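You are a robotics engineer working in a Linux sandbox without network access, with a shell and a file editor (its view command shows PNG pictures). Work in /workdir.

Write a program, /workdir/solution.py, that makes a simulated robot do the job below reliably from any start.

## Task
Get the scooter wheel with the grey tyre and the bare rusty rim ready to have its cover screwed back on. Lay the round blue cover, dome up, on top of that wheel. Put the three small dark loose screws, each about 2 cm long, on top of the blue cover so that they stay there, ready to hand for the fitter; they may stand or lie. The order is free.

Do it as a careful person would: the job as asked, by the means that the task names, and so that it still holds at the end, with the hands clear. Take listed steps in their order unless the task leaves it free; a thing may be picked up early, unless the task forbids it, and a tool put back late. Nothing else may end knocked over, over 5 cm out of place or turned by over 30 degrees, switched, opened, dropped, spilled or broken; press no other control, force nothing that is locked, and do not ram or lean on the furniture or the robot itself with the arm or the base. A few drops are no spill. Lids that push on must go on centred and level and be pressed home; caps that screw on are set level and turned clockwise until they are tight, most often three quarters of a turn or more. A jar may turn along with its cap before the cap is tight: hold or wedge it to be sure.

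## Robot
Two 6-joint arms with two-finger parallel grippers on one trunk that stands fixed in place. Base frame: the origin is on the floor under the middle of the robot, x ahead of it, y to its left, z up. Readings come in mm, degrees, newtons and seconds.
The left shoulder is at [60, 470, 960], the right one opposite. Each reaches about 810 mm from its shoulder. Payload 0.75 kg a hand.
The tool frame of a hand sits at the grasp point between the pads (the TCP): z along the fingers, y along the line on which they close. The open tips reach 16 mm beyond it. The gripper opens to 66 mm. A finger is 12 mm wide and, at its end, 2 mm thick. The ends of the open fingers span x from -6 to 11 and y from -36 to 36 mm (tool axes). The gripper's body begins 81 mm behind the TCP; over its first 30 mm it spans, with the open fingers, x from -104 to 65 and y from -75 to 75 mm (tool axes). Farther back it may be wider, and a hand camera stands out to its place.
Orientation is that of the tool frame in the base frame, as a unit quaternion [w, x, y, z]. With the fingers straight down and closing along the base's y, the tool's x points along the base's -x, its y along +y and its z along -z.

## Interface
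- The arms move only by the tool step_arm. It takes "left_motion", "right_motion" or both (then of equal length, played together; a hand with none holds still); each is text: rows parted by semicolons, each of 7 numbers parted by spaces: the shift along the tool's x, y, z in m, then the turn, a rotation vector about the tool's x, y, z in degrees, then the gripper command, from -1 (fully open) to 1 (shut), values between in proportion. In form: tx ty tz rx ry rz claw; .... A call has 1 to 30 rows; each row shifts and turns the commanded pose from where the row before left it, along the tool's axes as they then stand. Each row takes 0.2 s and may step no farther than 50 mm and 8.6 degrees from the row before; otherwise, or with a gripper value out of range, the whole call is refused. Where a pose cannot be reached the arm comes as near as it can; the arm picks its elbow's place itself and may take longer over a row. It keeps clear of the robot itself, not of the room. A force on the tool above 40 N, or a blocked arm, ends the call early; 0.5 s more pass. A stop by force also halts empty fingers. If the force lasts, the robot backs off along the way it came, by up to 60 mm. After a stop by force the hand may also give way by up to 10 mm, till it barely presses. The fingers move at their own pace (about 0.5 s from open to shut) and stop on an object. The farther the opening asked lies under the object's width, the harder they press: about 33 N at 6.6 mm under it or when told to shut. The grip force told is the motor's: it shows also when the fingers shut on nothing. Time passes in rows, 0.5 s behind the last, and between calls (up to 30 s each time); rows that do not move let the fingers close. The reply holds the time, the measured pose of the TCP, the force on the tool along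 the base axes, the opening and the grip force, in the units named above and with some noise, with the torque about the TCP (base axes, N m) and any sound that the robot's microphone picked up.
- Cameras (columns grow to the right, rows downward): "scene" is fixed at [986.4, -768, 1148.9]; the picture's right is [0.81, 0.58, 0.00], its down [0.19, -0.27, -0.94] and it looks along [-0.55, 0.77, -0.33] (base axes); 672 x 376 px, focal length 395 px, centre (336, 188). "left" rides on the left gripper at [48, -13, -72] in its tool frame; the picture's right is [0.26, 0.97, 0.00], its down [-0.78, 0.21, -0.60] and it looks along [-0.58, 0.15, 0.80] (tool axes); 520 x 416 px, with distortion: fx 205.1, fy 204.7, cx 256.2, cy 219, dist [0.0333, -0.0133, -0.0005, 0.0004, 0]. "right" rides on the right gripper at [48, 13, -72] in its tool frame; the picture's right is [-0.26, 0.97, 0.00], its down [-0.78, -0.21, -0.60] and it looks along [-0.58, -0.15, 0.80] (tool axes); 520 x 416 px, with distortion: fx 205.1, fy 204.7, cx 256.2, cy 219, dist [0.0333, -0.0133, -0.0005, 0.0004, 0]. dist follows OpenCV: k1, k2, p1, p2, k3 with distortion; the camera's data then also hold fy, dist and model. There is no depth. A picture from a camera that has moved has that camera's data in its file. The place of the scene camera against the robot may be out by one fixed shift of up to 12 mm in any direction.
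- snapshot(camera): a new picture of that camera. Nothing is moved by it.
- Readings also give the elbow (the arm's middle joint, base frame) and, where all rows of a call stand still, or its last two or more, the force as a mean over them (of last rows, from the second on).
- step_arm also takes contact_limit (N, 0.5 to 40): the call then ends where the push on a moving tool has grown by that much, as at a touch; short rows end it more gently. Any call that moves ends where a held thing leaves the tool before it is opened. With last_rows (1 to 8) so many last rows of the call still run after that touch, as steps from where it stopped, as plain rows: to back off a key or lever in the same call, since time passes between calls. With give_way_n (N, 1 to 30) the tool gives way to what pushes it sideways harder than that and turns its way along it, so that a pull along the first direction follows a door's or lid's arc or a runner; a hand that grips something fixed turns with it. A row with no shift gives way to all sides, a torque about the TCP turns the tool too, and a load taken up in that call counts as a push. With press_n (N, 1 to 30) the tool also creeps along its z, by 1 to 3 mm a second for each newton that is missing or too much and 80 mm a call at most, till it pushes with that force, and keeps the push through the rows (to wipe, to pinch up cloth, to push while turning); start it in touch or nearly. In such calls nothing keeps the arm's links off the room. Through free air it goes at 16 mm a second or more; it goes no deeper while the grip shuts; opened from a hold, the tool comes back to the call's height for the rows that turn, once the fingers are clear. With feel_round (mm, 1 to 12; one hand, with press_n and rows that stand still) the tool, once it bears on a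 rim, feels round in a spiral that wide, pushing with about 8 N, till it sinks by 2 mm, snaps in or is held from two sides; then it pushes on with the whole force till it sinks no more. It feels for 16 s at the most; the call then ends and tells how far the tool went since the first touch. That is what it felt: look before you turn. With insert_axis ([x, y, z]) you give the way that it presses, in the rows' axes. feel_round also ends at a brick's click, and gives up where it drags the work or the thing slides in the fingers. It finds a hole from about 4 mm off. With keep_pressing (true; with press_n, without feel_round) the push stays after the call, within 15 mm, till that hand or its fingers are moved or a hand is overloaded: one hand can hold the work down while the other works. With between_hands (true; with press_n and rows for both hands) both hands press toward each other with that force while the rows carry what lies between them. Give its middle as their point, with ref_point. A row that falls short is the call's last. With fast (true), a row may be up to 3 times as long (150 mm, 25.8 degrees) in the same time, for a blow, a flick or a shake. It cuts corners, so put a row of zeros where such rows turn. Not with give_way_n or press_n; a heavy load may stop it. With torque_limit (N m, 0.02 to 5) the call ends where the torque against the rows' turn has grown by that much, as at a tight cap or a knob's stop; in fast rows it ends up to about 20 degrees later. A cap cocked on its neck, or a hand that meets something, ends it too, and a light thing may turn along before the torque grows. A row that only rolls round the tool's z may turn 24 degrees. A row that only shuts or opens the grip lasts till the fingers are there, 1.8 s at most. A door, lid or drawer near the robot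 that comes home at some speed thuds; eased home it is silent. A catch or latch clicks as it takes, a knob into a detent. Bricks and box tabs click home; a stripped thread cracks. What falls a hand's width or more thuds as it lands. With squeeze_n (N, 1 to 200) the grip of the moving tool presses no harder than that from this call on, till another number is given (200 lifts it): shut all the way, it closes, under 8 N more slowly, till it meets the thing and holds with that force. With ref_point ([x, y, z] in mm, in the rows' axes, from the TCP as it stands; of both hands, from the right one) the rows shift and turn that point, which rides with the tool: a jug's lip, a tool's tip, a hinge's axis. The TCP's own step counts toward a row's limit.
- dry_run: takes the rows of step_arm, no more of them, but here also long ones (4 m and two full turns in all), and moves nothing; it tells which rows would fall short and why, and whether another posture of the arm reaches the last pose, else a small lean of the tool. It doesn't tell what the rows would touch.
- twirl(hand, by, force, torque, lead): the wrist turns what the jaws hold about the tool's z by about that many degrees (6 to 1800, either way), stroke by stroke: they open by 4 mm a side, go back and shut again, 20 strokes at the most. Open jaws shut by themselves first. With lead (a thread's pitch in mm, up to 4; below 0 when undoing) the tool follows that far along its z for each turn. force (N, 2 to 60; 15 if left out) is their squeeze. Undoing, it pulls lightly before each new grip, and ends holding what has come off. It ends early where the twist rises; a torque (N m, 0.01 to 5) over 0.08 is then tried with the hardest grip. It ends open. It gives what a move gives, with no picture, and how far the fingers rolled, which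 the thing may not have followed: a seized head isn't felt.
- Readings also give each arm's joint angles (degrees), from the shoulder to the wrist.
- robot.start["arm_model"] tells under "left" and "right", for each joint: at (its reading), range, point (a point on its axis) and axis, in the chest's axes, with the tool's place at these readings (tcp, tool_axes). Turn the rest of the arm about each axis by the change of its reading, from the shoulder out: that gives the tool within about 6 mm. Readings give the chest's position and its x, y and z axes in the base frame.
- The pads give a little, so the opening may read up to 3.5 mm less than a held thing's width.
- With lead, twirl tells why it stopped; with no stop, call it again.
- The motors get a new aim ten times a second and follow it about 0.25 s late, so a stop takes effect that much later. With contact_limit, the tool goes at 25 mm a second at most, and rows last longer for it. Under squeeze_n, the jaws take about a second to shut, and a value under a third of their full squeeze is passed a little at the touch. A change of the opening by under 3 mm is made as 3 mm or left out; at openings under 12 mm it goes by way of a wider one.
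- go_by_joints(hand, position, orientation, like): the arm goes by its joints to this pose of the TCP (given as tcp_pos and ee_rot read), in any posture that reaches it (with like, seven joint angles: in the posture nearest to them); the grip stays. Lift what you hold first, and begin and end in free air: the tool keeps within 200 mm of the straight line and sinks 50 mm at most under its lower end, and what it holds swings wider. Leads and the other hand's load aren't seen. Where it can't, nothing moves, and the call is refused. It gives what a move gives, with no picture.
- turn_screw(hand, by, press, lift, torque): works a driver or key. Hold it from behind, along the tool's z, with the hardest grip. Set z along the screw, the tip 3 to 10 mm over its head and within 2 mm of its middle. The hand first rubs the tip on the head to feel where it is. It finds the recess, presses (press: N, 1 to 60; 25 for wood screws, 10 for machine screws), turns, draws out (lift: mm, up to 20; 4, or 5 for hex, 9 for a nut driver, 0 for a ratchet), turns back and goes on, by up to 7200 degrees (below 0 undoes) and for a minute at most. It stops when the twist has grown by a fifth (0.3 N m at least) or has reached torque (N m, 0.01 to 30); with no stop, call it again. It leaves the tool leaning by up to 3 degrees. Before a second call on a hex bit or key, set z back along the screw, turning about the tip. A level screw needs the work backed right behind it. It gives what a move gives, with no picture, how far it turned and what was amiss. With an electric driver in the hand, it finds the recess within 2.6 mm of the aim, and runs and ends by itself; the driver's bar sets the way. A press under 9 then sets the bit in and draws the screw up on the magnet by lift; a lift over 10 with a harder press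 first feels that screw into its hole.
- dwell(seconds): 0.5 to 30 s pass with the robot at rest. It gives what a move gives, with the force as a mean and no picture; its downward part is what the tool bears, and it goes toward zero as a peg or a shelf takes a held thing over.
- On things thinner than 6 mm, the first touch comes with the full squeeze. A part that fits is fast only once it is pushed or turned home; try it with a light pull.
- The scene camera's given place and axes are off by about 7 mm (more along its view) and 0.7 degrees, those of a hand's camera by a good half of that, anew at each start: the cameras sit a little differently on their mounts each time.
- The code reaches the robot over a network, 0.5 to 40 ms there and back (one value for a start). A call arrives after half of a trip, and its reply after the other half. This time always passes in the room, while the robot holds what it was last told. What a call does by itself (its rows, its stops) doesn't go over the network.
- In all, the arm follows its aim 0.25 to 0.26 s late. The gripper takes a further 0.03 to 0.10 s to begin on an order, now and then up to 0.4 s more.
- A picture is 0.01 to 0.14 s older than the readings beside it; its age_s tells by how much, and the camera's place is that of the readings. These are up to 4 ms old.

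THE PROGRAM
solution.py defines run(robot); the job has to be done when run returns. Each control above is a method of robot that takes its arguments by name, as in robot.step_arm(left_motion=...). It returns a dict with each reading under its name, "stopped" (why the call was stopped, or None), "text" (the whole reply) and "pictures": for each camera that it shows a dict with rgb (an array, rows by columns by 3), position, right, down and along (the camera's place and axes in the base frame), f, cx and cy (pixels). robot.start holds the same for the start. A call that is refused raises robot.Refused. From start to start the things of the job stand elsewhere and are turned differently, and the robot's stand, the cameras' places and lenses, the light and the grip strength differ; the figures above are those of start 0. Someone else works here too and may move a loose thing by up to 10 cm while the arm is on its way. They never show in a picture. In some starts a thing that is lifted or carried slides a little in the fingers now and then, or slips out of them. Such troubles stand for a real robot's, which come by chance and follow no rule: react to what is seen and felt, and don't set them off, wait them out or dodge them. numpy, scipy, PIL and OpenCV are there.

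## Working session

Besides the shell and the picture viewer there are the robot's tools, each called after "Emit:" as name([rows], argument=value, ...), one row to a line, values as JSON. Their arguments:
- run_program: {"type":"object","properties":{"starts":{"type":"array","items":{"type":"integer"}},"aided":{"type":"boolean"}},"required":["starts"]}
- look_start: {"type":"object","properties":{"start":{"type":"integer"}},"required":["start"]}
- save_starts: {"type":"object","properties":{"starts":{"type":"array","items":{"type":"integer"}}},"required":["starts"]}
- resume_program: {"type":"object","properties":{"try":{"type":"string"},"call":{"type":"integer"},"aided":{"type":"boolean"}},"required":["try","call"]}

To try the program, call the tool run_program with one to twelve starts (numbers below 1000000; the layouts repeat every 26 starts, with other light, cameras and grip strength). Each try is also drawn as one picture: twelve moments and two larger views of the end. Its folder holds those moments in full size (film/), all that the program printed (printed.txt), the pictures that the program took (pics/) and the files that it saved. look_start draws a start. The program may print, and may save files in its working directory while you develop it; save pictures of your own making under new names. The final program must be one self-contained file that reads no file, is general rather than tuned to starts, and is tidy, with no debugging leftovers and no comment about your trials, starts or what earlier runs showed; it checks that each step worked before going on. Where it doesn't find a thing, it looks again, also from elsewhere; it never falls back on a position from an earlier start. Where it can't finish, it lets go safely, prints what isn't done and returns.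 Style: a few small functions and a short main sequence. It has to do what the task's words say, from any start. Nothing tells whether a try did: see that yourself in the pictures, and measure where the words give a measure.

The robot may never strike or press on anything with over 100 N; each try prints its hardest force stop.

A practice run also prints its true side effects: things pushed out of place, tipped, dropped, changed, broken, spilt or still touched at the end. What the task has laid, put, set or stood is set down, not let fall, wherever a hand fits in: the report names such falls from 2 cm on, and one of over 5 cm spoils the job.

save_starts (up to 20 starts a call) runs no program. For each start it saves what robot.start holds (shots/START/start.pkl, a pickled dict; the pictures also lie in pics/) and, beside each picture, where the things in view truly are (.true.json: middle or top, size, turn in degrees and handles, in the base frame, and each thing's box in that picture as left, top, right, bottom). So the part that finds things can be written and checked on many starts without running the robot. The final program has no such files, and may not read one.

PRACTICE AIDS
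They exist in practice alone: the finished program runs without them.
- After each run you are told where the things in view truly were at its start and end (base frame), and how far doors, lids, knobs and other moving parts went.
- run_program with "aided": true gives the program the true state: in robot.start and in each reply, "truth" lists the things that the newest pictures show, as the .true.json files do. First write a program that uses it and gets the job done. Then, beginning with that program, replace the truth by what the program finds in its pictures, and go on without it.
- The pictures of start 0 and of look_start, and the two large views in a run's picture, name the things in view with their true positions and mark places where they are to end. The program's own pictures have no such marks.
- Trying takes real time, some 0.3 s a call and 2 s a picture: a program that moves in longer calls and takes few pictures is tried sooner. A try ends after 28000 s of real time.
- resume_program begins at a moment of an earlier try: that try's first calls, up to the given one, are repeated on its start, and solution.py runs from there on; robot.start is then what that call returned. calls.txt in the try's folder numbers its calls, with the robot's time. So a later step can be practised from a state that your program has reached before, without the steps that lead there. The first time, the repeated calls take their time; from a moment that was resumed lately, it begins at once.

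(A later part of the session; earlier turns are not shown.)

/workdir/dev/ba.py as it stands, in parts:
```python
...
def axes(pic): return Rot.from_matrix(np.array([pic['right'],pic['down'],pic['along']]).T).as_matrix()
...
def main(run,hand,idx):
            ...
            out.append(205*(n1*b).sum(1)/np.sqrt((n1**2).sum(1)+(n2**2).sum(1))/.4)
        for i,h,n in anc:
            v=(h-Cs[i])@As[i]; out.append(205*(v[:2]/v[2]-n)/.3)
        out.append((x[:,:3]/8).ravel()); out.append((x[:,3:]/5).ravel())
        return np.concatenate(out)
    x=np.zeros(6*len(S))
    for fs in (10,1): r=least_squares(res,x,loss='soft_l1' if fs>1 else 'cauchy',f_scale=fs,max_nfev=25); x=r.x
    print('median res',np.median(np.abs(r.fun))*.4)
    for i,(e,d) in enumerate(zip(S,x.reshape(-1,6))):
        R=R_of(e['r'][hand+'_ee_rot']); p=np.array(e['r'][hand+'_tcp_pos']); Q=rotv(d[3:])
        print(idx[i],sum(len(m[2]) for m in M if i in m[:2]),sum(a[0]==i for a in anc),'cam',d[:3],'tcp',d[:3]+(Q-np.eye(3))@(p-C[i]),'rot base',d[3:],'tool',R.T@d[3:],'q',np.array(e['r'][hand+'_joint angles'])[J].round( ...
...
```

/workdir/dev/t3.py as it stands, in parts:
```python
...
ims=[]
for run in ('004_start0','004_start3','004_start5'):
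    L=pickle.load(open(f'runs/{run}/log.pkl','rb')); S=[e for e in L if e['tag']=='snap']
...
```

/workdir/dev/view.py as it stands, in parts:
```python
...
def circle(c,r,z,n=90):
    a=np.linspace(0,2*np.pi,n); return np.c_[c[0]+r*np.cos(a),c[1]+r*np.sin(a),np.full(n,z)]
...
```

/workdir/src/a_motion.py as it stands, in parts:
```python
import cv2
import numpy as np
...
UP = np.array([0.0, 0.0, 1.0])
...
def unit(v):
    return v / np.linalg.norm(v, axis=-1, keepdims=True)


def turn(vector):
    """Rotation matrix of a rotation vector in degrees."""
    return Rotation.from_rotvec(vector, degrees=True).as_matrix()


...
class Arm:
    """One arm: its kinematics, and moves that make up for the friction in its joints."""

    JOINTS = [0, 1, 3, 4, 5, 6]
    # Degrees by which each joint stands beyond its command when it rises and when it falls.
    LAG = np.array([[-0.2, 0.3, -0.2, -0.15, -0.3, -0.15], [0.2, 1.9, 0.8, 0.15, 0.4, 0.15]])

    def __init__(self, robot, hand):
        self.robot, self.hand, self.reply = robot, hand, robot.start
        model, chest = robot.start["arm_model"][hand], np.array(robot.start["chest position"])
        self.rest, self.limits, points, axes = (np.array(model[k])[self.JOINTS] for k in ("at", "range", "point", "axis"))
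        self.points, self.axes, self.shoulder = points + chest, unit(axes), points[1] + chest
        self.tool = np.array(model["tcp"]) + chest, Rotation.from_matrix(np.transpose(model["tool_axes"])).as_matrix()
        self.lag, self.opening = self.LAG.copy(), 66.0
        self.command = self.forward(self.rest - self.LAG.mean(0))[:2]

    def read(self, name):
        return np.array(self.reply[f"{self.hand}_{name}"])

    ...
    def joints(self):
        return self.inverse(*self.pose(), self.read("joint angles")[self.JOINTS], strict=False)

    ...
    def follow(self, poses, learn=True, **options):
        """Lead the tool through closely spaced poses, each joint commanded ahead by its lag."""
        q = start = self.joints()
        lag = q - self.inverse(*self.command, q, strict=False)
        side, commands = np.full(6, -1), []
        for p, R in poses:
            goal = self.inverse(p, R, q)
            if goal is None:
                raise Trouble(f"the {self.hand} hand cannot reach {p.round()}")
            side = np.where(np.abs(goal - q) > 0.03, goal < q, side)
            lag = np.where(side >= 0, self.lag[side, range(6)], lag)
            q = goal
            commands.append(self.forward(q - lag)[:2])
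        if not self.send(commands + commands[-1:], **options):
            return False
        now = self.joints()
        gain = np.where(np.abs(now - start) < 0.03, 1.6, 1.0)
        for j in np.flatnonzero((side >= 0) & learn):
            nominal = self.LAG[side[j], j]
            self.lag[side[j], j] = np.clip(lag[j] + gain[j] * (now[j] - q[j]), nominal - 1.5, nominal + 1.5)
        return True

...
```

View /workdir/dev/z1.png

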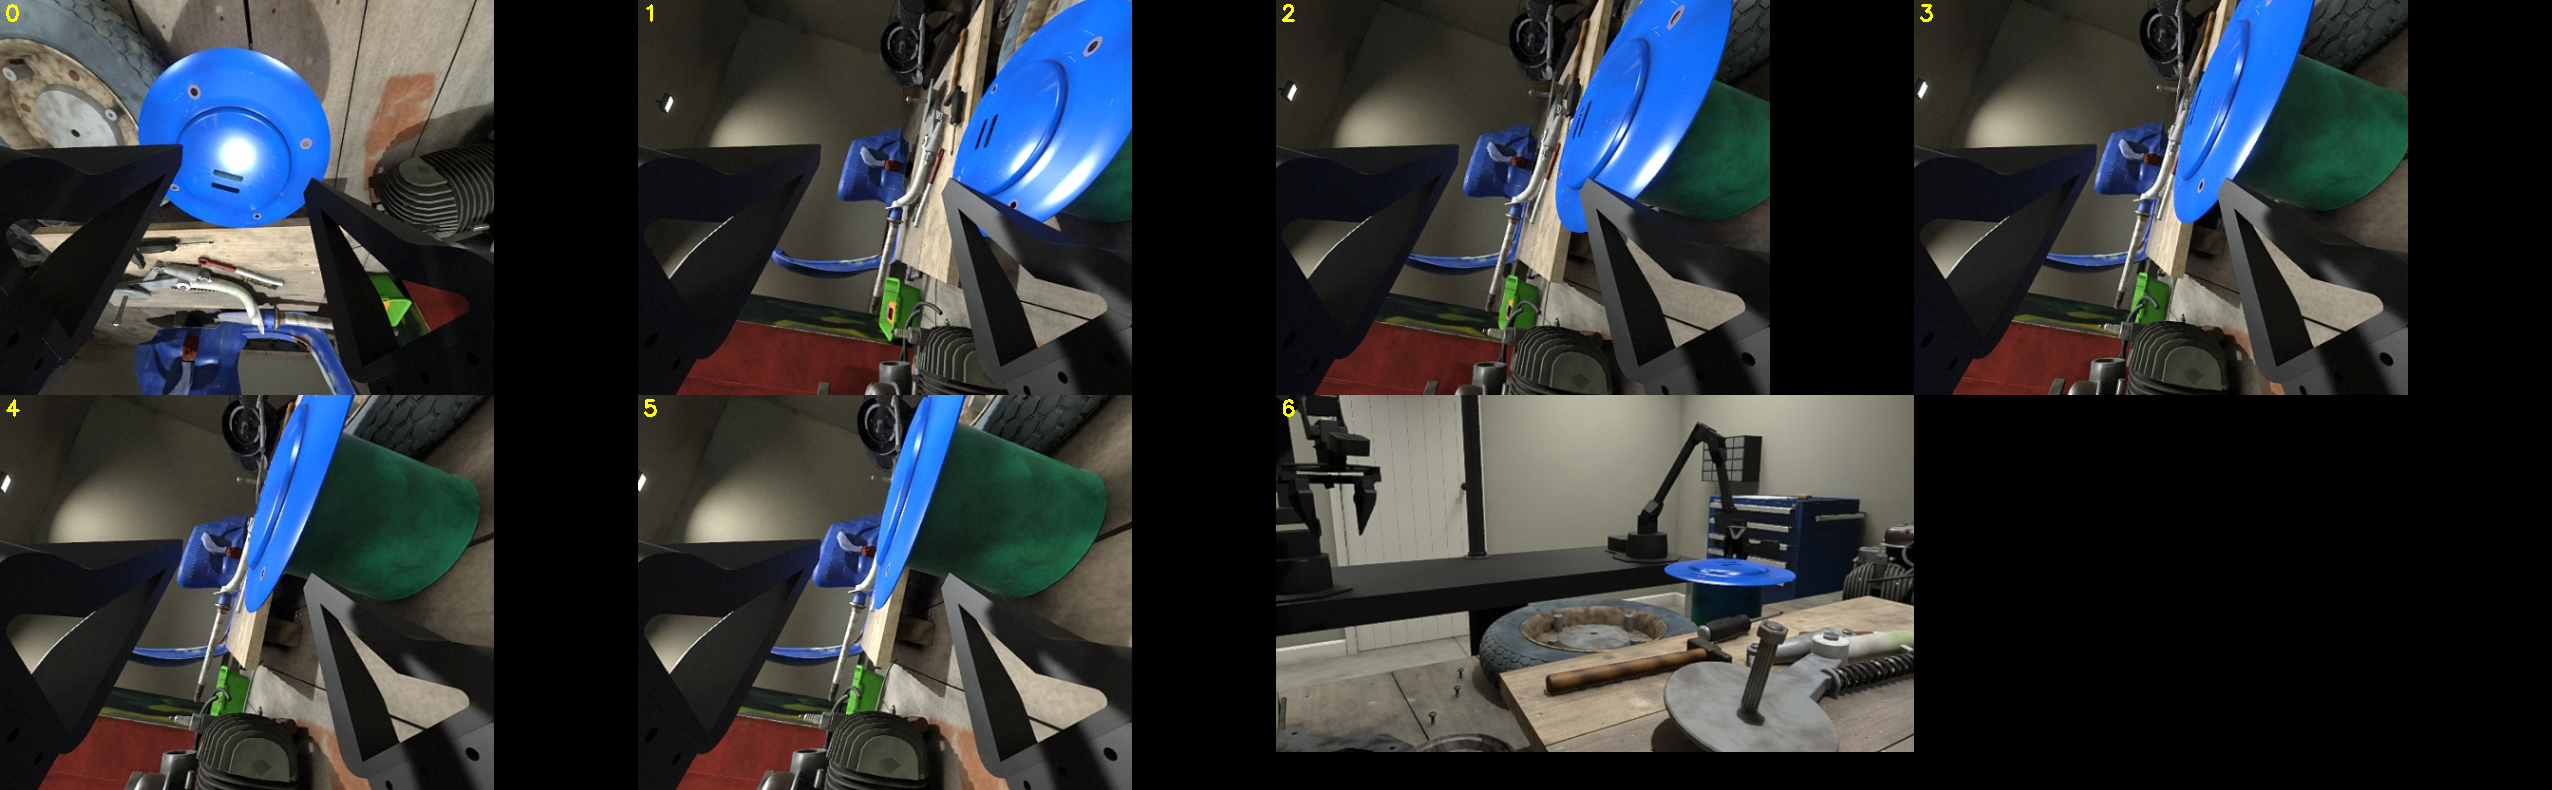

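```bash
cd /workdir; python3 -c "
import pickle,numpy as np
np.set_printoptions(precision=2,suppress=True,linewidth=200,sign=' ',floatmode='fixed')
o=pickle.load(open('runs/006_start7/out.pkl','rb'))
for c,q,p in o: print(c[[0,1,2,4]],q[[0,1,2,4]],(q-c)[[0,1,2,4]],p)
"
```

```text
[ 0.05  0.15  0.10  0.08] [ 0.05  0.74  0.06  0.49] [ 0.00  0.59 -0.04  0.41] [ 558.90 -380.90  816.80]
[ 0.10  0.30  0.20  0.16] [ 0.09  0.73  0.26  0.28] [-0.01  0.43  0.06  0.12] [ 558.20 -380.80  816.10]
[ 0.15  0.45  0.30  0.24] [ 0.10  0.86  0.39  0.37] [-0.05  0.41  0.09  0.13] [ 556.70 -381.00  814.10]
[ 0.20  0.60  0.40  0.32] [ 0.08  1.05  0.46  0.23] [-0.12  0.45  0.06 -0.09] [ 556.20 -381.20  812.30]
[ 0.25  0.75  0.50  0.40] [ 0.16  1.20  0.55  0.41] [-0.09  0.45  0.05  0.01] [ 554.50 -381.00  810.10]
[ 0.30  0.90  0.60  0.48] [ 0.20  1.24  0.94 -0.02] [-0.10  0.34  0.34 -0.50] [ 553.10 -381.00  808.40]
[ 0.35  1.05  0.70  0.56] [ 0.22  1.55  0.89  0.36] [-0.13  0.50  0.19 -0.20] [ 551.40 -380.50  805.40]
[ 0.40  1.20  0.80  0.64] [ 0.27  1.81  0.87  0.65] [-0.13  0.61  0.07  0.01] [ 549.80 -380.50  802.70]
[ 0.45  1.35  0.90  0.72] [ 0.34  1.84  0.95  0.55] [-0.11  0.49  0.05 -0.17] [ 549.40 -380.00  802.20]
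[ 0.50  1.50  1.00  0.80] [ 0.37  2.11  0.99  0.77] [-0.13  0.61 -0.01 -0.03] [ 547.70 -379.50  799.40]
[ 0.55  1.65  1.10  0.88] [ 0.36  2.14  1.28  0.73] [-0.19  0.49  0.18 -0.15] [ 545.80 -379.40  797.80]
[ 0.60  1.80  1.20  0.96] [ 0.56  2.36  1.30  0.74] [-0.04  0.56  0.10 -0.22] [ 544.60 -378.60  795.60]
[ 0.55  1.65  1.10  0.88] [ 0.58  2.35  1.35  0.70] [ 0.03  0.70  0.25 -0.18] [ 544.40 -378.50  795.50]
[ 0.50  1.50  1.00  0.80] [ 0.51  2.37  1.35  0.83] [ 0.01  0.87  0.35  0.03] [ 544.10 -379.00  795.20]
[ 0.45  1.35  0.90  0.72] [ 0.52  2.38  1.27  0.91] [ 0.07  1.03  0.37  0.19] [ 544.30 -378.50  795.40]
[ 0.40  1.20  0.80  0.64] [ 0.48  2.37  1.27  0.81] [ 0.08  1.17  0.47  0.17] [ 544.70 -379.00  795.60]
[ 0.35  1.05  0.70  0.56] [ 0.48  2.34  1.28  0.75] [ 0.13  1.29  0.58  0.19] [ 544.90 -379.60  795.80]
[ 0.30  0.90  0.60  0.48] [ 0.43  2.36  1.14  0.40] [ 0.13  1.46  0.54 -0.08] [ 547.10 -379.10  797.10]
[ 0.25  0.75  0.50  0.40] [ 0.41  2.35  1.07  0.54] [ 0.16  1.60  0.57  0.14] [ 547.10 -379.60  797.20]
[ 0.20  0.60  0.40  0.32] [ 0.34  2.30  1.04  0.49] [ 0.14  1.70  0.64  0.17] [ 547.70 -380.20  797.80]
[ 0.15  0.45  0.30  0.24] [ 0.26  2.31  0.67  0.72] [ 0.11  1.86  0.37  0.48] [ 549.60 -380.90  799.30]
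[ 0.10  0.30  0.20  0.16] [ 0.22  2.31  0.54  0.60] [ 0.12  2.01  0.34  0.44] [ 550.90 -381.20  800.10]
[ 0.05  0.15  0.10  0.08] [ 0.14  2.24  0.51  0.16] [ 0.09  2.09  0.41  0.08] [ 552.90 -381.50  801.70]
[ 0.00  0.00  0.00  0.00] [ 0.10  2.25  0.20  0.77] [ 0.10  2.25  0.20  0.77] [ 553.00 -381.70  802.20]
[-0.05 -0.15 -0.10 -0.08] [ 0.04  2.24  0.24  0.28] [ 0.09  2.39  0.34  0.36] [ 554.40 -382.40  802.80]
[-0.10 -0.30 -0.20 -0.16] [ 0.08  2.20  0.15  0.34] [ 0.18  2.50  0.35  0.50] [ 554.80 -382.50  803.40]
[-0.15 -0.45 -0.30 -0.24] [-0.01  2.05  0.10 -0.00] [ 0.14  2.50  0.40  0.24] [ 556.80 -382.70  805.60]
[-0.20 -0.60 -0.40 -0.32] [-0.11  1.91  0.06 -0.12] [ 0.09  2.51  0.46  0.20] [ 558.00 -383.30  807.30]
[-0.25 -0.75 -0.50 -0.40] [-0.11  1.75 -0.15  0.07] [ 0.14  2.50  0.35  0.47] [ 559.20 -383.40  809.50]
[-0.30 -0.90 -0.60 -0.48] [-0.24  1.54 -0.09 -0.60] [ 0.06  2.44  0.51 -0.12] [ 561.60 -384.40  812.10]
[-0.35 -1.05 -0.70 -0.56] [-0.22  1.38 -0.11 -0.57] [ 0.13  2.43  0.59 -0.01] [ 562.00 -384.60  813.50]
[-0.40 -1.20 -0.80 -0.64] [-0.39  1.28 -0.24 -0.35] [ 0.01  2.48  0.56  0.29] [ 562.80 -385.20  815.00]
[-0.45 -1.35 -0.90 -0.72] [-0.39  1.04 -0.35 -0.70] [ 0.06  2.39  0.55  0.02] [ 565.10 -385.90  818.10]
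[-0.50 -1.50 -1.00 -0.80] [-0.37  0.89 -0.40 -0.68] [ 0.13  2.39  0.60  0.12] [ 565.60 -386.20  819.50]
[-0.55 -1.65 -1.10 -0.88] [-0.38  0.78 -0.45 -0.72] [ 0.17  2.43  0.65  0.16] [ 566.40 -385.70  821.00]
[-0.60 -1.80 -1.20 -0.96] [-0.43  0.48 -0.51 -0.82] [ 0.17  2.28  0.69  0.14] [ 567.90 -386.10  824.20]
[-0.65 -1.95 -1.30 -1.04] [-0.54  0.49 -0.76 -0.54] [ 0.11  2.44  0.54  0.50] [ 568.80 -386.40  825.10]
[-0.60 -1.80 -1.20 -0.96] [-0.50  0.45 -0.74 -0.68] [ 0.10  2.25  0.46  0.28] [ 569.10 -386.30  825.50]
[-0.55 -1.65 -1.10 -0.88] [-0.49  0.42 -0.71 -0.79] [ 0.06  2.07  0.39  0.09] [ 569.30 -386.20  825.80]
[-0.50 -1.50 -1.00 -0.80] [-0.53  0.39 -0.68 -0.53] [-0.03  1.89  0.32  0.27] [ 568.50 -386.70  825.50]
[-0.45 -1.35 -0.90 -0.72] [-0.54  0.38 -0.66 -0.63] [-0.09  1.73  0.24  0.09] [ 568.70 -386.50  825.70]
[-0.40 -1.20 -0.80 -0.64] [-0.41  0.37 -0.66 -0.68] [-0.01  1.57  0.14 -0.04] [ 568.60 -385.80  825.70]
[-0.35 -1.05 -0.70 -0.56] [-0.38  0.37 -0.66 -0.57] [-0.03  1.42  0.04 -0.01] [ 568.30 -385.40  825.60]
[-0.30 -0.90 -0.60 -0.48] [-0.39  0.38 -0.63 -0.57] [-0.09  1.28 -0.03 -0.09] [ 568.10 -385.30  825.40]
[-0.25 -0.75 -0.50 -0.40] [-0.37  0.38 -0.54 -0.32] [-0.12  1.13 -0.04  0.08] [ 566.70 -385.00  824.40]
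[-0.20 -0.60 -0.40 -0.32] [-0.34  0.35 -0.34 -0.18] [-0.14  0.95  0.06  0.14] [ 565.10 -384.30  823.50]
[-0.15 -0.45 -0.30 -0.24] [-0.27  0.33 -0.22 -0.29] [-0.12  0.78  0.08 -0.05] [ 564.60 -383.90  823.20]
[-0.10 -0.30 -0.20 -0.16] [-0.20  0.36 -0.02 -0.29] [-0.10  0.66  0.18 -0.13] [ 563.10 -383.60  821.80]
[-0.05 -0.15 -0.10 -0.08] [-0.22  0.39  0.01  0.36] [-0.17  0.54  0.11  0.44] [ 560.80 -383.80  820.20]
[ 0.00  0.00  0.00  0.00] [-0.10  0.40  0.03  0.16] [-0.10  0.40  0.03  0.16] [ 561.10 -382.90  820.30]
[ 0.05  0.15  0.10  0.08] [-0.01  0.39  0.19  0.64] [-0.06  0.24  0.09  0.56] [ 558.50 -382.00  818.80]
[ 0.10  0.30  0.20  0.16] [ 0.08  0.50  0.24  0.30] [-0.02  0.20  0.04  0.14] [ 558.70 -382.00  817.90]
[ 0.15  0.45  0.30  0.24] [ 0.15  0.70  0.28  0.26] [-0.00  0.25 -0.02  0.02] [ 558.00 -381.70  816.00]
[ 0.20  0.60  0.40  0.32] [ 0.20  0.80  0.60  0.20] [ 0.00  0.20  0.20 -0.12] [ 555.80 -380.40  813.70]
[ 0.25  0.75  0.50  0.40] [ 0.21  0.99  0.64  0.32] [-0.04  0.24  0.14 -0.08] [ 554.70 -380.40  811.70]
[ 0.30  0.90  0.60  0.48] [ 0.20  1.11  0.72  0.36] [-0.10  0.21  0.12 -0.12] [ 553.70 -380.70  810.10]
[ 0.35  1.05  0.70  0.56] [ 0.29  1.27  0.93  0.31] [-0.06  0.22  0.23 -0.25] [ 551.90 -380.40  807.60]
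[ 0.40  1.20  0.80  0.64] [ 0.41  1.39  1.04  0.24] [ 0.01  0.19  0.24 -0.40] [ 550.80 -380.20  805.90]
[ 0.45  1.35  0.90  0.72] [ 0.36  1.47  1.13  0.50] [-0.09  0.12  0.23 -0.22] [ 549.30 -380.10  804.50]
[ 0.50  1.50  1.00  0.80] [ 0.50  1.65  1.26  0.49] [-0.00  0.15  0.26 -0.31] [ 547.70 -379.40  802.20]
[ 0.55  1.65  1.10  0.88] [ 0.47  1.77  1.42  0.60] [-0.08  0.12  0.32 -0.28] [ 546.00 -379.50  800.20]
[ 0.60  1.80  1.20  0.96] [ 0.51  2.05  1.41  0.70] [-0.09  0.25  0.21 -0.26] [ 544.90 -379.10  797.70]
[-0.30 -0.90 -0.60 -0.48] [-0.14  1.39  0.33 -0.46] [ 0.16  2.29  0.93  0.02] [ 558.70 -383.40  811.10]
[ 0.60  1.80  1.20  0.96] [ 0.57  2.00  1.30  0.78] [-0.03  0.20  0.10 -0.18] [ 545.50 -378.10  798.70]
[-0.30 -0.90 -0.60 -0.48] [ 0.08  1.47  0.09 -0.24] [ 0.38  2.37  0.69  0.24] [ 558.90 -383.00  810.90]
[ 0.60  1.80  1.20  0.96] [ 0.60  2.02  1.28  0.60] [-0.00  0.22  0.08 -0.36] [ 546.10 -378.50  798.80]
[-0.30 -0.90 -0.60 -0.48] [-0.16  1.52  0.03 -0.23] [ 0.14  2.42  0.63  0.25] [ 559.60 -383.90  811.00]
[ 0.60  1.80  1.20  0.96] [ 0.44  2.03  1.33  0.73] [-0.16  0.23  0.13 -0.23] [ 545.60 -379.10  798.40]
[-0.30 -0.90 -0.60 -0.48] [-0.26  1.37  0.20 -0.26] [ 0.04  2.27  0.80  0.22] [ 559.20 -383.80  811.70]
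[ 0.60  1.80  1.20  0.96] [ 0.52  2.12  1.15  0.76] [-0.08  0.32 -0.05 -0.20] [ 546.30 -378.70  798.40]
[-0.30 -0.90 -0.60 -0.48] [-0.12  1.49 -0.04 -0.14] [ 0.18  2.39  0.56  0.34] [ 559.80 -383.60  811.50]
[ 0.60  1.80  1.20  0.96] [ 0.47  2.21  1.10  0.87] [-0.13  0.41 -0.10 -0.09] [ 546.10 -379.00  797.70]
[-0.30 -0.90 -0.60 -0.48] [-0.00  1.54 -0.12 -0.20] [ 0.30  2.44  0.48  0.28] [ 560.10 -383.20  811.40]
[ 0.60  1.80  1.20  0.96] [ 0.49  2.33  1.04  0.80] [-0.11  0.53 -0.16 -0.16] [ 546.40 -378.90  797.10]
[ 0.60  1.80  1.20  0.96] [ 0.55  2.37  1.10  1.01] [-0.05  0.57 -0.10  0.05] [ 545.10 -378.70  796.10]
```

```bash
cd /workdir; python3 - <<'E'
import re
s=open('src/a_motion.py').read()
s=s.replace("[[-0.2, 0.3, -0.2, -0.15, -0.3, -0.15], [0.2, 1.9, 0.8, 0.15, 0.4, 0.15]]","[[-0.12, 0.3, 0.0, -0.1, -0.15, -0.1], [0.14, 2.2, 0.6, 0.1, 0.3, 0.1]]")
s=s.replace("""        gain = np.where(np.abs(now - start) < 0.03, 1.6, 1.0)
""","")
s=s.replace("lag[j] + gain[j] * (now[j] - q[j])","lag[j] + 0.6 * (now[j] - q[j])").replace("q = start = self.joints()","q = self.joints()")
s=s.replace("""        q = self.joints()
        lag =""","""        q = turned = self.joints()
        lag =""").replace("""            side = np.where(np.abs(goal - q) > 0.03, goal < q, side)
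""","""            moving = np.abs(goal - turned) > 0.06
            side, turned = np.where(moving, goal < turned, side), np.where(moving, goal, turned)
""")
open('src/a_motion.py','w').write(s)
E
cat > src/b_vision.py <<'E'


class View:
    """A picture with the place and axes of its camera."""

    def __init__(self, picture):
        self.rgb = picture["rgb"].astype(np.float32)
        self.origin = np.array(picture["position"], float)
        self.axes = Rotation.from_matrix(np.transpose([picture[k] for k in ("right", "down", "along")])).as_matrix()
        self.focal = np.array([picture["f"], picture.get("fy", picture["f"])])
        self.centre = np.array([picture["cx"], picture["cy"]])
        self.dist = np.array(picture.get("dist", np.zeros(5)), float)

    def project(self, points):
        """Pixels of points; far outside the picture for those behind the camera."""
        v = (points - self.origin) @ self.axes
        n = v[..., :2] / np.maximum(v[..., 2:], 1e-3)
        r2 = np.minimum((n ** 2).sum(-1, keepdims=True), 3)
        return np.clip(n * (1 + self.dist[0] * r2 + self.dist[1] * r2 ** 2) * self.focal + self.centre, -1e4, 1e4)

    def rays(self, pixels):
        bent = n = (pixels - self.centre) / self.focal
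        for _ in range(5):
            r2 = (n ** 2).sum(-1, keepdims=True)
            n = bent / (1 + self.dist[0] * r2 + self.dist[1] * r2 ** 2)
        return unit(np.concatenate([n, np.ones_like(r2)], -1) @ self.axes.T)


def sample(image, pixels):
    """Values of an image at a grid of pixels; NaN outside it."""
    return cv2.remap(image, pixels.astype(np.float32), None, cv2.INTER_LINEAR, borderValue=(np.nan,) * 3)


def level_grid(middle, half, pitch):
    """Level square of points round a middle."""
    steps = np.arange(-round(half / pitch), round(half / pitch) + 1) * pitch
    return middle + np.stack([*np.meshgrid(steps, steps), np.zeros((len(steps),) * 2)], -1)


def blueness(rgb):
    return np.clip((rgb[..., 2] - rgb[..., 0]) / 150, 0, 1)


def rustiness(rgb):
    return np.clip(4 * (rgb[..., 0] - rgb[..., 2]) / (rgb[..., 0] + rgb[..., 2] + 40), -1, 1)


@dataclass
class Disc:
    """A round thing, seen by its outline: shade is greater inside the outline than outside."""

    radius: float
    shade: object
    centre: np.ndarray = None
    normal: np.ndarray = None
    support: float = 0.0

    def outline(self, count=120):
        a = unit(np.cross([0, 1, 0], self.normal))
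        angles = np.linspace(0, 2 * np.pi, count, endpoint=False)[:, None]
        return self.centre + self.radius * (np.cos(angles) * a + np.sin(angles) * np.cross(self.normal, a))

    def tilt(self):
        return np.degrees(np.arccos(self.normal[2]))


def search_disc(view, disc, middle=np.array([550.0, 0.0, 0.0]), half=750):
    """The level place where a picture is most like the disc."""
    shade, best = disc.shade(view.rgb), (-np.inf, None)
    r = np.linalg.norm(level_grid(0, disc.radius + 36, 6), axis=-1) - disc.radius
    inside, outside = (r < -4) & (r > -30), (r > 4) & (r < 36)
    kernel = inside / inside.sum() - outside / outside.sum()
    for z in range(720, 960, 12):
        grid = level_grid(middle * [1, 1, 0] + z * UP, half, 6)
        score = cv2.filter2D(np.nan_to_num(sample(shade, view.project(grid))), -1, kernel)
        best = max(best, (score.max(), grid.reshape(-1, 3)[score.argmax()]), key=lambda b: b[0])
    return replace(disc, centre=best[1], normal=UP)


def trace_outline(view, disc, reach):
    """Where the shade falls off within reach mm of the disc's outline: numbers of its points, pixels and normals."""
    points = disc.outline()
    pixels = view.project(points)
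    along = unit(np.roll(pixels, -1, 0) - np.roll(pixels, 1, 0) + 1e-9)
    out = along[:, ::-1] * [1, -1] * np.sign((view.origin - disc.centre) @ disc.normal) * -1
    half = np.clip(reach * view.focal[0] / np.linalg.norm(points - view.origin, axis=1), 2.5, 40)[:, None]
    steps = np.arange(-42, 42.1, 0.5)
    profile = sample(disc.shade(view.rgb), pixels[:, None] + steps[:, None] * out[:, None])
    fall = np.nan_to_num(np.roll(profile, 3, 1) - np.roll(profile, -3, 1)) * (np.abs(steps) <= half)
    weight = np.maximum(fall - 0.6 * fall.max(1, keepdims=True), 0) * (np.abs(steps - steps[fall.argmax(1), None]) < 2.6)
    good = np.flatnonzero(fall.max(1) > 0.22)
    shift = (weight[good] @ steps / weight[good].sum(1))[:, None]
    return good, pixels[good] + shift * out[good], out[good]


def outline_misses(view, disc, trace):
    numbers, pixels, normals = trace
    return ((view.project(disc.outline()[numbers]) - pixels) * normals).sum(1)


def fit_disc(view, disc, reach=25.0, play=5.0):
    """Fit a disc to a picture, starting reach mm and play degrees off at most."""
    def shifted(x):
        return replace(disc, centre=disc.centre + x[:3], normal=turn([x[3], x[4], 0]) @ disc.normal)

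    x = np.zeros(5)
    for share in (1, 0.6, 0.3, 0.15, 0.1):
        trace = trace_outline(view, shifted(x), reach * share)
        x = least_squares(lambda x: np.r_[outline_misses(view, shifted(x), trace), x[:3] / (2 * reach), x[3:] / play],
                          x, loss="cauchy", f_scale=max(0.5, 3 * share)).x
    misses = outline_misses(view, shifted(x), trace)
    return replace(shifted(x), support=np.sum(np.abs(misses) < 1.0) / len(disc.outline()))


COVER = Disc(133.5, blueness)
RIM = Disc(130.0, rustiness)
E
sed -i 's/^import cv2$/from dataclasses import dataclass, replace\n\nimport cv2/' src/a_motion.py
cat > dev/load.py <<'E'
import glob,pickle,json,sys,time
exec(''.join(open(f).read() for f in sorted(glob.glob('/workdir/src/[a-y]*.py'))))
np.set_printoptions(precision=1,suppress=True,linewidth=200,sign=' ')
def snaps(run):
    L=pickle.load(open(f'/workdir/runs/{run}/log.pkl','rb')); return L,[e for e in L if e['tag']=='snap']
def grid_of(ims,cols):
    h=max(i.shape[0] for i in ims); w=max(i.shape[1] for i in ims)
    ims=[cv2.copyMakeBorder(i,0,h-i.shape[0],0,w-i.shape[1],0) for i in ims]
    while len(ims)%cols: ims.append(np.zeros_like(ims[0]))
    return np.vstack([np.hstack(ims[i:i+cols]) for i in range(0,len(ims),cols)])
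def save(ims,cols,name='z'): cv2.imwrite(f'/workdir/dev/{name}.png',np.clip(np.nan_to_num(grid_of(ims,cols)),0,255).astype(np.uint8)[:,:,::-1])
def dots(im,uv,col=(255,0,0),sc=1):
    for u,v in np.atleast_2d(uv): cv2.circle(im,(int(round((u+.5)*sc-.5)),int(round((v+.5)*sc-.5))),1,col,-1)
E
cat > dev/t4.py <<'E'
exec(open('/workdir/dev/load.py').read())
for s in range(40):
    st=pickle.load(open(f'shots/{s}/start.pkl','rb')); T={x['name']:np.array(x['centre']) for x in json.load(open(f'shots/{s}/pics/000_scene.true.json'))['things']}
    v=View(st['pictures']['scene']); t=time.time(); o=''
    for D,n,dz in ((COVER,'wheel cover',-10),(RIM,'scooter wheel',38)):
        a=search_disc(v,D); b=fit_disc(v,a,play=1); o+=f'{n} {a.centre-T[n]-dz*UP} {b.centre-T[n]-dz*UP} {b.tilt():.1f} {b.support:.2f} | '
    print(s,o,round(time.time()-t,1))
E
python3 dev/t4.py
```

```text
0 wheel cover [ 10. -60.  21.] [ -4.2 -17.6  10.7] 0.9 1.00 | scooter wheel [ 28. -62.  35.] [ 18.8 -47.6  29.9] 0.9 1.00 |  0.4
1 wheel cover [ 10. -20.  21.] [  7.7 -17.3  19.8] 0.9 1.00 | scooter wheel [ 22. -52.  47.] [ 17.7 -48.2  44.3] 1.2 0.96 |  0.3
2 wheel cover [-4.  0. 21.] [-5.4 -1.1 21.2] 1.3 0.94 | scooter wheel [-52.  -8.  83.] [-41.5  -6.4  69.8] 1.2 1.00 |  0.3
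3 wheel cover [-18.  -4.   9.] [-14.7   0.1   7. ] 0.8 1.00 | scooter wheel [-54. -24.  35.] [-53.  -22.9  33.5] 0.7 1.00 |  0.3
4 wheel cover [24. -8. 33.] [21.8 -2.3 31.7] 0.8 1.00 | scooter wheel [ 36. -94.  83.] [ 29.7 -56.8  64. ] 1.6 1.00 |  0.3
5 wheel cover [  6. -16.   9.] [  7.4 -14.5   9.3] 0.6 1.00 | scooter wheel [72. -6. 59.] [60.2 -9.2 50.8] 0.8 1.00 |  0.3
6 wheel cover [-8.  8. -3.] [-3.1  6.6  1.4] 0.5 0.97 | scooter wheel [ 28.   6.  47.] [ 30.6   4.8  53.7] 0.2 1.00 |  0.3
7 wheel cover [-12.  -4.  -3.] [-7.8 -9.8 -2.3] 0.0 0.80 | scooter wheel [ 48. -36.  23.] [ 36.2 -30.5  19.3] 0.1 0.82 |  0.3
8 wheel cover [  0. -14. -15.] [  4.7 -21.9 -13. ] 0.3 0.90 | scooter wheel [ 42. -46.  11.] [ 48.2 -44.7  12.4] 0.4 0.98 |  0.3
9 wheel cover [-10. -12.  -3.] [-13.7  -9.2  -4.7] 0.6 1.00 | scooter wheel [56. -8. 59.] [38.8 -8.5 46.5] 0.7 0.96 |  0.3
10 wheel cover [ 12. -10.   9.] [ 2.9 -4.8  0.4] 0.3 1.00 | scooter wheel [ 36. -10.  47.] [ 41.5 -13.2  51.2] 0.5 1.00 |  0.3
11 wheel cover [12. -2.  9.] [11.2 -4.3 10.2] 0.9 1.00 | scooter wheel [ 48. -34.  59.] [ 42.3 -28.9  50.4] 0.9 1.00 |  0.3
12 wheel cover [ 2. -8.  9.] [ 6.9 -8.   8.3] 0.4 0.86 | scooter wheel [ 26.   8.  71.] [ 23.1   7.1  68. ] 0.1 1.00 |  0.4
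13 wheel cover [-10.  -6.   9.] [-14.2  -6.9  10.7] 0.5 0.94 | scooter wheel [-64. -20.  47.] [-56.7 -18.9  41.5] 1.2 1.00 |  0.3
14 wheel cover [ 46. -44.  21.] [ 19.2 -13.5  11.9] 1.2 0.93 | scooter wheel [ 70. -46.  35.] [ 56.1 -35.5  27.8] 0.8 0.91 |  0.3
15 wheel cover [-12.   2. -15.] [ -1.9  -2.3 -10.5] 0.3 1.00 | scooter wheel [66. -6. 23.] [60.9 -8.5 21.9] 0.2 1.00 |  0.3
16 wheel cover [ -8. -22.  -3.] [-13.9 -17.1  -6.1] 0.8 0.88 | scooter wheel [ 52. -42.  23.] [ 36.9 -36.6  17.9] 0.8 0.82 |  0.3
17 wheel cover [24. -6.  9.] [18.6 -1.9  7.5] 1.2 0.95 | scooter wheel [60. -8. 23.] [ 66.  -12.3  26.9] 1.0 0.89 |  0.3
18 wheel cover [ -2. -24.  21.] [ -3.6 -26.8  22. ] 0.6 0.93 | scooter wheel [ 34. -62.  59.] [ 26.8 -53.   51.2] 1.1 1.00 |  0.3
19 wheel cover [14.  8. -3.] [ 14.1   7.9   0.1] 0.2 0.95 | scooter wheel [ 56.  12.  71.] [ 44.9   9.8  55.7] 0.5 0.99 |  0.3
20 wheel cover [ 6. -2. 21.] [ 3.6 -1.8 19.7] 0.7 1.00 | scooter wheel [48. -4. 83.] [40.7 -2.2 72.5] 1.0 1.00 |  0.3
21 wheel cover [ 28. -22.   9.] [ 21.7 -16.8   7. ] 0.6 0.85 | scooter wheel [ 52. -36.  23.] [ 62.4 -42.1  26.6] 0.4 0.96 |  0.3
22 wheel cover [-20.  12.  -3.] [-14.2 -10.3   2.1] 0.3 1.00 | scooter wheel [ -2. -44.  23.] [ -0.9 -49.6  26.9] 0.3 0.96 |  0.3
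23 wheel cover [10. -4. -3.] [ 10.  -11.7   0.4] 0.6 1.00 | scooter wheel [ 16. -48.  35.] [ 13.7 -41.2  29.8] 0.2 0.99 |  0.3
24 wheel cover [ 18. -24.  21.] [  6.3 -21.6  12.8] 0.6 1.00 | scooter wheel [ 60. -20.  59.] [ 59.5 -18.5  57.3] 1.0 1.00 |  0.3
25 wheel cover [22. -2. 21.] [19.5 -2.2 20.6] 0.7 0.97 | scooter wheel [ 40. -40.  47.] [ 39.5 -37.1  44.7] 1.2 1.00 |  0.3
26 wheel cover [ -8. -48.  33.] [ -9.2 -13.   21.6] 1.3 1.00 | scooter wheel [ -2. -56.  47.] [ -2.5 -55.5  46.3] 2.1 1.00 |  0.3
27 wheel cover [-26.  -8.  21.] [-14.4   0.   16. ] 1.1 1.00 | scooter wheel [-80. -28.  47.] [-61.8 -18.6  38.4] 1.3 0.91 |  0.3
28 wheel cover [-10. -36.   9.] [-12.7  -6.3   1.8] 0.9 1.00 | scooter wheel [ -4. -68.  35.] [ -8.  -48.7  26.1] 1.1 1.00 |  0.3
29 wheel cover [-12. -22.  21.] [ -9.5 -18.8  20.9] 0.4 0.85 | scooter wheel [-6. -6. 83.] [-4.9 -6.3 85.7] 0.3 1.00 |  0.3
30 wheel cover [ 24. -44.  33.] [ 11.1 -14.1  24.9] 1.1 0.97 | scooter wheel [ 48. -52.  47.] [ 38.5 -42.8  43.8] 1.1 1.00 |  0.3
31 wheel cover [  6. -88.  33.] [  2.6 -15.8  19.6] 1.6 0.97 | scooter wheel [ 12. -84.  47.] [  7.7 -57.7  37.6] 0.9 1.00 |  0.3
32 wheel cover [ -8. -34.  21.] [ -9.6 -23.6  17.9] 0.7 1.00 | scooter wheel [ 10. -54.  47.] [  6.1 -49.5  43.3] 1.0 0.97 |  0.3
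33 wheel cover [  0. -46.   9.] [ -7.2 -13.4   3.5] 1.4 0.99 | scooter wheel [  6. -54.  23.] [  5.9 -53.   22.8] 0.3 1.00 |  0.3
34 wheel cover [ 18. -38.  21.] [ 18.3 -26.8  15.5] 0.9 1.00 | scooter wheel [ 24. -64.  47.] [ 24.6 -58.2  42. ] 0.8 0.97 |  0.4
35 wheel cover [  2. -12.   9.] [-4.1 -3.7  2.5] 1.2 1.00 | scooter wheel [ 32. -32.  47.] [ 32.  -33.2  49.4] 1.4 0.99 |  0.4
36 wheel cover [ 12.   2.   9.] [13.8 -1.  12.1] 0.8 1.00 | scooter wheel [ 24.   8.  83.] [ 20.1   4.5  73.7] 0.2 0.99 |  0.3
37 wheel cover [-24.  -2.  -3.] [-17.2  -4.1   5. ] 0.7 0.93 | scooter wheel [18. -4. 71.] [13.  -6.  67.9] 1.0 1.00 |  0.4
38 wheel cover [20. -2. 33.] [ 7.9 -1.5 18.3] 0.6 0.98 | scooter wheel [ 44.  14.  59.] [ 43.9  14.8  60.6] 0.8 1.00 |  0.3
39 wheel cover [ 14. -18.  33.] [-6.  -6.8 20.3] 1.3 1.00 | scooter wheel [ 50. -20.  71.] [ 39.4 -17.5  62.7] 1.5 1.00 |  0.3
```

```bash
cd /workdir; sed -i 's/^    for i,(e,d) in enumerate(zip(S,x.reshape(-1,6))):/    pickle.dump(dict(zip(idx,x.reshape(-1,6))),open(f"dev\/ba_{run}_{hand}.pkl","wb"))\n    for i,(e,d) in enumerate(zip(S,x.reshape(-1,6))):/; s/main(run,.right.,list(range(0,18)))/main(run,"right",[0,1,2,3,6,15,16,17,18,20]); main(run,"left",list(range(21,28)))/' dev/ba.py; python3 dev/ba.py 004_start0 004_start3 004_start5 | grep -E "^(004|2[1-7])" | cut -c1-150
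cat > dev/t5.py <<'E'
exec(open('/workdir/dev/load.py').read())
for run in ('004_start0','004_start3','004_start5'):
    L,S=snaps(run); T={x['name']:np.array(x['centre']) for x in L[0]['r']['truth']}
    for hand in ('right','left'):
        D=pickle.load(open(f'dev/ba_{run}_{hand}.pkl','rb')); V={}
        for i,d in D.items():
            v=View(S[i]['pic']); v.origin=v.origin+d[:3]; v.axes=turn(d[3:])@v.axes; V[i]=v
        for disc,c in ((replace(RIM,radius=137),T['scooter wheel']+38*UP),(COVER,T['wheel cover']-10*UP)):
            use=[]
            for i,v in V.items():
                if len(trace_outline(v,replace(disc,centre=c,normal=UP),15)[0])<40: continue
                f=fit_disc(v,replace(disc,centre=c,normal=UP),15)
                if f.support>.4: use.append((v,trace_outline(v,f,3),i,f))
            if len(use)<2: continue
            mk=lambda x: replace(disc,centre=c+x[:3],normal=turn([x[3],x[4],0])@UP,radius=disc.radius+x[5])
            r=least_squares(lambda x:np.concatenate([outline_misses(v,mk(x),t) for v,t,_,_ in use]),np.zeros(6),loss='cauchy',f_scale=.5)
            print(run,hand,disc.radius,r.x,np.median(abs(r.fun)).round(2),[(i,round(f.support,2)) for _,_,i,f in use])
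E
python3 dev/t5.py
```

```text
004_start0 right 30 pairs 4322 anchors 11
004_start0 left 15 pairs 2004 anchors 0
21 586 0 cam [ 2.2 -0.2 -1.5] tcp [ 2.2  3.7 -1.8] rot base [ 1.8  0.2  1.9] tool [-1.6  0.8 -1.9] q [ 22.  18.  65.   0.  98.   0.]
22 481 0 cam [ 1.3 -0.7 -0.3] tcp [ 1.2  2.6 -0.8] rot base [ 1.3  0.3  1.8] tool [-1.3  0.8 -1.6] q [23. 25. 58. -0. 88.  0.]
23 750 0 cam [-1.7 -0.3  1.2] tcp [-0.2  4.   1.1] rot base [ 2.  -0.6  2.3] tool [-1.9  0.8 -2.3] q [ 39.  38.  36.  -0. 107.   0.]
24 601 0 cam [-3.2  1.1  1.9] tcp [-1.   4.7  1.6] rot base [ 1.6 -0.8  2.1] tool [-2.   0.7 -1.8] q [ 49.  41.  37.   0.  93.   0.]
25 362 0 cam [-1.4 -1.6  2. ] tcp [-0.3  0.7  1.2] rot base [ 1.3 -0.2  1.2] tool [-1.5  0.8 -0.7] q [46. 35. 63.  0. 60. -0.]
26 684 0 cam [-0.6  1.1  0.3] tcp [ 0.9  4.6 -0. ] rot base [ 1.7 -0.5  1.7] tool [-1.9  0.7 -1.5] q [42. 23. 65. -0. 85.  0.]
27 544 0 cam [ 3.4  0.6 -4.7] tcp [ 2.9  2.5 -5.5] rot base [ 0.7  0.6  1. ] tool [-0.8  0.8 -0.8] q [ 15.  -4. 105.   0.  62.  -0.]
004_start3 right 29 pairs 4666 anchors 13
004_start3 left 14 pairs 1141 anchors 0
21 240 0 cam [ 1.3 -0.3 -2.5] tcp [ 2.   1.8 -1.8] rot base [ 0.6 -0.7  1.6] tool [-0.7 -0.6 -1.6] q [ 11.   2.  87.   0.  92.   0.]
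22 191 0 cam [ 0.6  0.3 -0.4] tcp [ 1.2  1.8  0.2] rot base [ 0.1 -0.5  1.3] tool [-0.4 -0.5 -1.3] q [ 13.   8.  84.   0.  80.   0.]
23 439 0 cam [-0.8  0.2 -2.3] tcp [ 0.3  1.8 -1.9] rot base [ 0.2 -0.6  1.6] tool [-0.5 -0.4 -1.6] q [33. 12. 78.  0. 91. -0.]
24 446 0 cam [-2.1 -0.8  0. ] tcp [-1.1  0.3  0.3] rot base [-0.2 -0.2  1.4] tool [-0.2 -0.2 -1.4] q [46. 13. 81.  0. 76. -0.]
25 343 0 cam [-2.5 -0.8  2.6] tcp [-2.  -0.2  2.8] rot base [-0.5  0.2  1. ] tool [ 0.1 -0.2 -1.1] q [43. 13. 96.  0. 48. -0.]
26 442 0 cam [-0.3  0.  -0.8] tcp [ 0.7  1.2 -0.3] rot base [-0.2 -0.4  1.4] tool [-0.3 -0.4 -1.3] q [36.  2. 93.  0. 77. -0.]
27 181 0 cam [ 4.7  1.3  3.8] tcp [ 4.9  2.6  4.3] rot base [-0.1 -0.5  1.1] tool [-0.3 -0.5 -1.1] q [  0. -17. 116.  -0.  62.  -0.]
004_start5 right 27 pairs 4626 anchors 11
004_start5 left 12 pairs 877 anchors 0
21 197 0 cam [ 0.2 -0.9  0.7] tcp [-0.3  0.1  0.5] rot base [ 0.3  0.3  0.7] tool [-0.2  0.4 -0.7] q [11.  2. 86.  0. 93. -0.]
22 136 0 cam [ 1.3 -3.4  2.1] tcp [ 0.8 -2.1  1.7] rot base [ 0.3  0.4  1. ] tool [-0.3  0.5 -0.9] q [13.  8. 84.  0. 80. -0.]
23 304 0 cam [-1.1  2.1  0.3] tcp [-1.2  3.1 -0. ] rot base [ 0.2  0.3  0.8] tool [-0.   0.3 -0.8] q [33. 12. 78.  0. 92. -0.]
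24 366 0 cam [-1.8  0.3  0.3] tcp [-1.7  1.4 -0.1] rot base [ 0.3  0.3  0.8] tool [-0.1  0.4 -0.8] q [46. 13. 81. -0. 77.  0.]
25 277 0 cam [ 1.  -1.5 -0.5] tcp [ 1.2 -0.5 -1.1] rot base [ 0.1  0.5  0.9] tool [-0.1  0.4 -0.9] q [43. 13. 96. -0. 48.  0.]
26 367 0 cam [-1.1  2.8 -1. ] tcp [-1.2  3.5 -1.3] rot base [ 0.   0.4  0.8] tool [ 0.1  0.3 -0.8] q [36.  2. 93. -0. 78.  0.]
27 107 0 cam [ 1.5  0.4 -2. ] tcp [ 1.3  0.9 -2.1] rot base [-0.2  0.1  0.6] tool [ 0.   0.1 -0.6] q [  0. -16. 116.  -0.  62.   0.]
004_start0 right 137 [-2.7 -4.   5.3  0.1 -1.   0.3] 0.24 [(0, np.float64(0.52)), (16, np.float64(0.78)), (17, np.float64(0.74)), (18, np.float64(0.64)), (20, np.float64(0.79))]
004_start0 left 137 [-5.1 -2.8 11.  -1.7 -1.3  1.8] 0.22 [(23, np.float64(0.61)), (24, np.float64(0.83)), (25, np.float64(0.8)), (26, np.float64(0.67))]
004_start0 left 133.5 [-0.1 -1.7  0.8 -1.3 -1.2  1.5] 0.22 [(21, np.float64(0.76)), (22, np.float64(0.83)), (23, np.float64(0.84)), (26, np.float64(0.74)), (27, np.float64(0.73))]
004_start3 right 137 [ 0.8  1.1 -0.3 -0.9 -0.5  2.7] 0.26 [(16, np.float64(0.82)), (17, np.float64(0.72)), (18, np.float64(0.68)), (20, np.float64(0.77))]
004_start3 right 133.5 [-2.3 -6.5 -5.8  0.3 -0.8 -1.9] 0.24 [(16, np.float64(0.48)), (17, np.float64(0.48)), (18, np.float64(0.67)), (20, np.float64(0.58))]
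004_start3 left 137 [-11.6   8.8   8.5   0.    0.   -0.2] 0.23 [(23, np.float64(0.73)), (24, np.float64(0.88)), (25, np.float64(0.88)), (26, np.float64(0.75))]
004_start3 left 133.5 [-7.9  2.8  6.7  0.5  0.3 -1.3] 0.31 [(21, np.float64(0.8)), (22, np.float64(0.75)), (23, np.float64(0.84)), (26, np.float64(0.75)), (27, np.float64(0.65))]
004_start5 right 137 [-0.8 -2.2 -0.7 -0.6 -0.6  0.8] 0.22 [(16, np.float64(0.8)), (17, np.float64(0.72)), (18, np.float64(0.73)), (20, np.float64(0.81))]
004_start5 right 133.5 [ -4.7 -10.9  -6.8   0.3  -0.7  -2.4] 0.21 [(16, np.float64(0.41)), (17, np.float64(0.5)), (18, np.float64(0.57)), (20, np.float64(0.6))]
004_start5 left 137 [-2.4 -5.   6.7 -1.  -1.4  4.6] 0.23 [(23, np.float64(0.69)), (24, np.float64(0.85)), (25, np.float64(0.89)), (26, np.float64(0.74))]
004_start5 left 133.5 [-4.2 -0.8  7.9 -0.5 -1.7  0.6] 0.53 [(21, np.float64(0.78)), (22, np.float64(0.81)), (23, np.float64(0.82)), (26, np.float64(0.82)), (27, np.float64(0.63))]
```

```bash
cd /workdir; sed -i 's/^RIM = Disc(130.0/RIM = Disc(138.0/' src/b_vision.py; cat > dev/t6.py <<'E'
exec(open('/workdir/dev/load.py').read())
ims=[]
for s,h in [(0,'right'),(1,'right'),(2,'right'),(4,'right'),(8,'right'),(9,'right'),(0,'left'),(1,'left'),(2,'left'),(4,'left')]:
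    st=pickle.load(open(f'shots/{s}/start.pkl','rb')); v=View(st['pictures'][h]); p=np.array(st[h+'_tcp_pos']); R=Rotation.from_quat(np.roll(st[h+'_ee_rot'],-1)).as_matrix()
    if s==0: print(h,(v.origin-p)@R,(R.T@v.axes).round(4).tolist())
    sc=4; im=cv2.resize((255*(v.rgb/255)**.6).astype(np.uint8),None,fx=sc,fy=sc,interpolation=cv2.INTER_CUBIC)
    P=np.array([[x,y,16] for x in(-6,6) for y in (-35,-33,33,35)]+[[0,0,0]]); dots(im,v.project(p+P@R.T),sc=sc)
    ims.append(im[135*sc:235*sc,140*sc:380*sc])
save(ims,2)
E
python3 dev/t6.py
```

```text
right [ 47.7  11.9 -73.2] [[-0.2554, -0.7759, -0.5768], [0.9668, -0.2065, -0.1504], [-0.0024, -0.5961, 0.8029]]
left [ 48.3 -12.5 -72.5] [[0.2562, -0.7755, -0.577], [0.9666, 0.2053, 0.1533], [-0.0005, -0.5971, 0.8022]]
```

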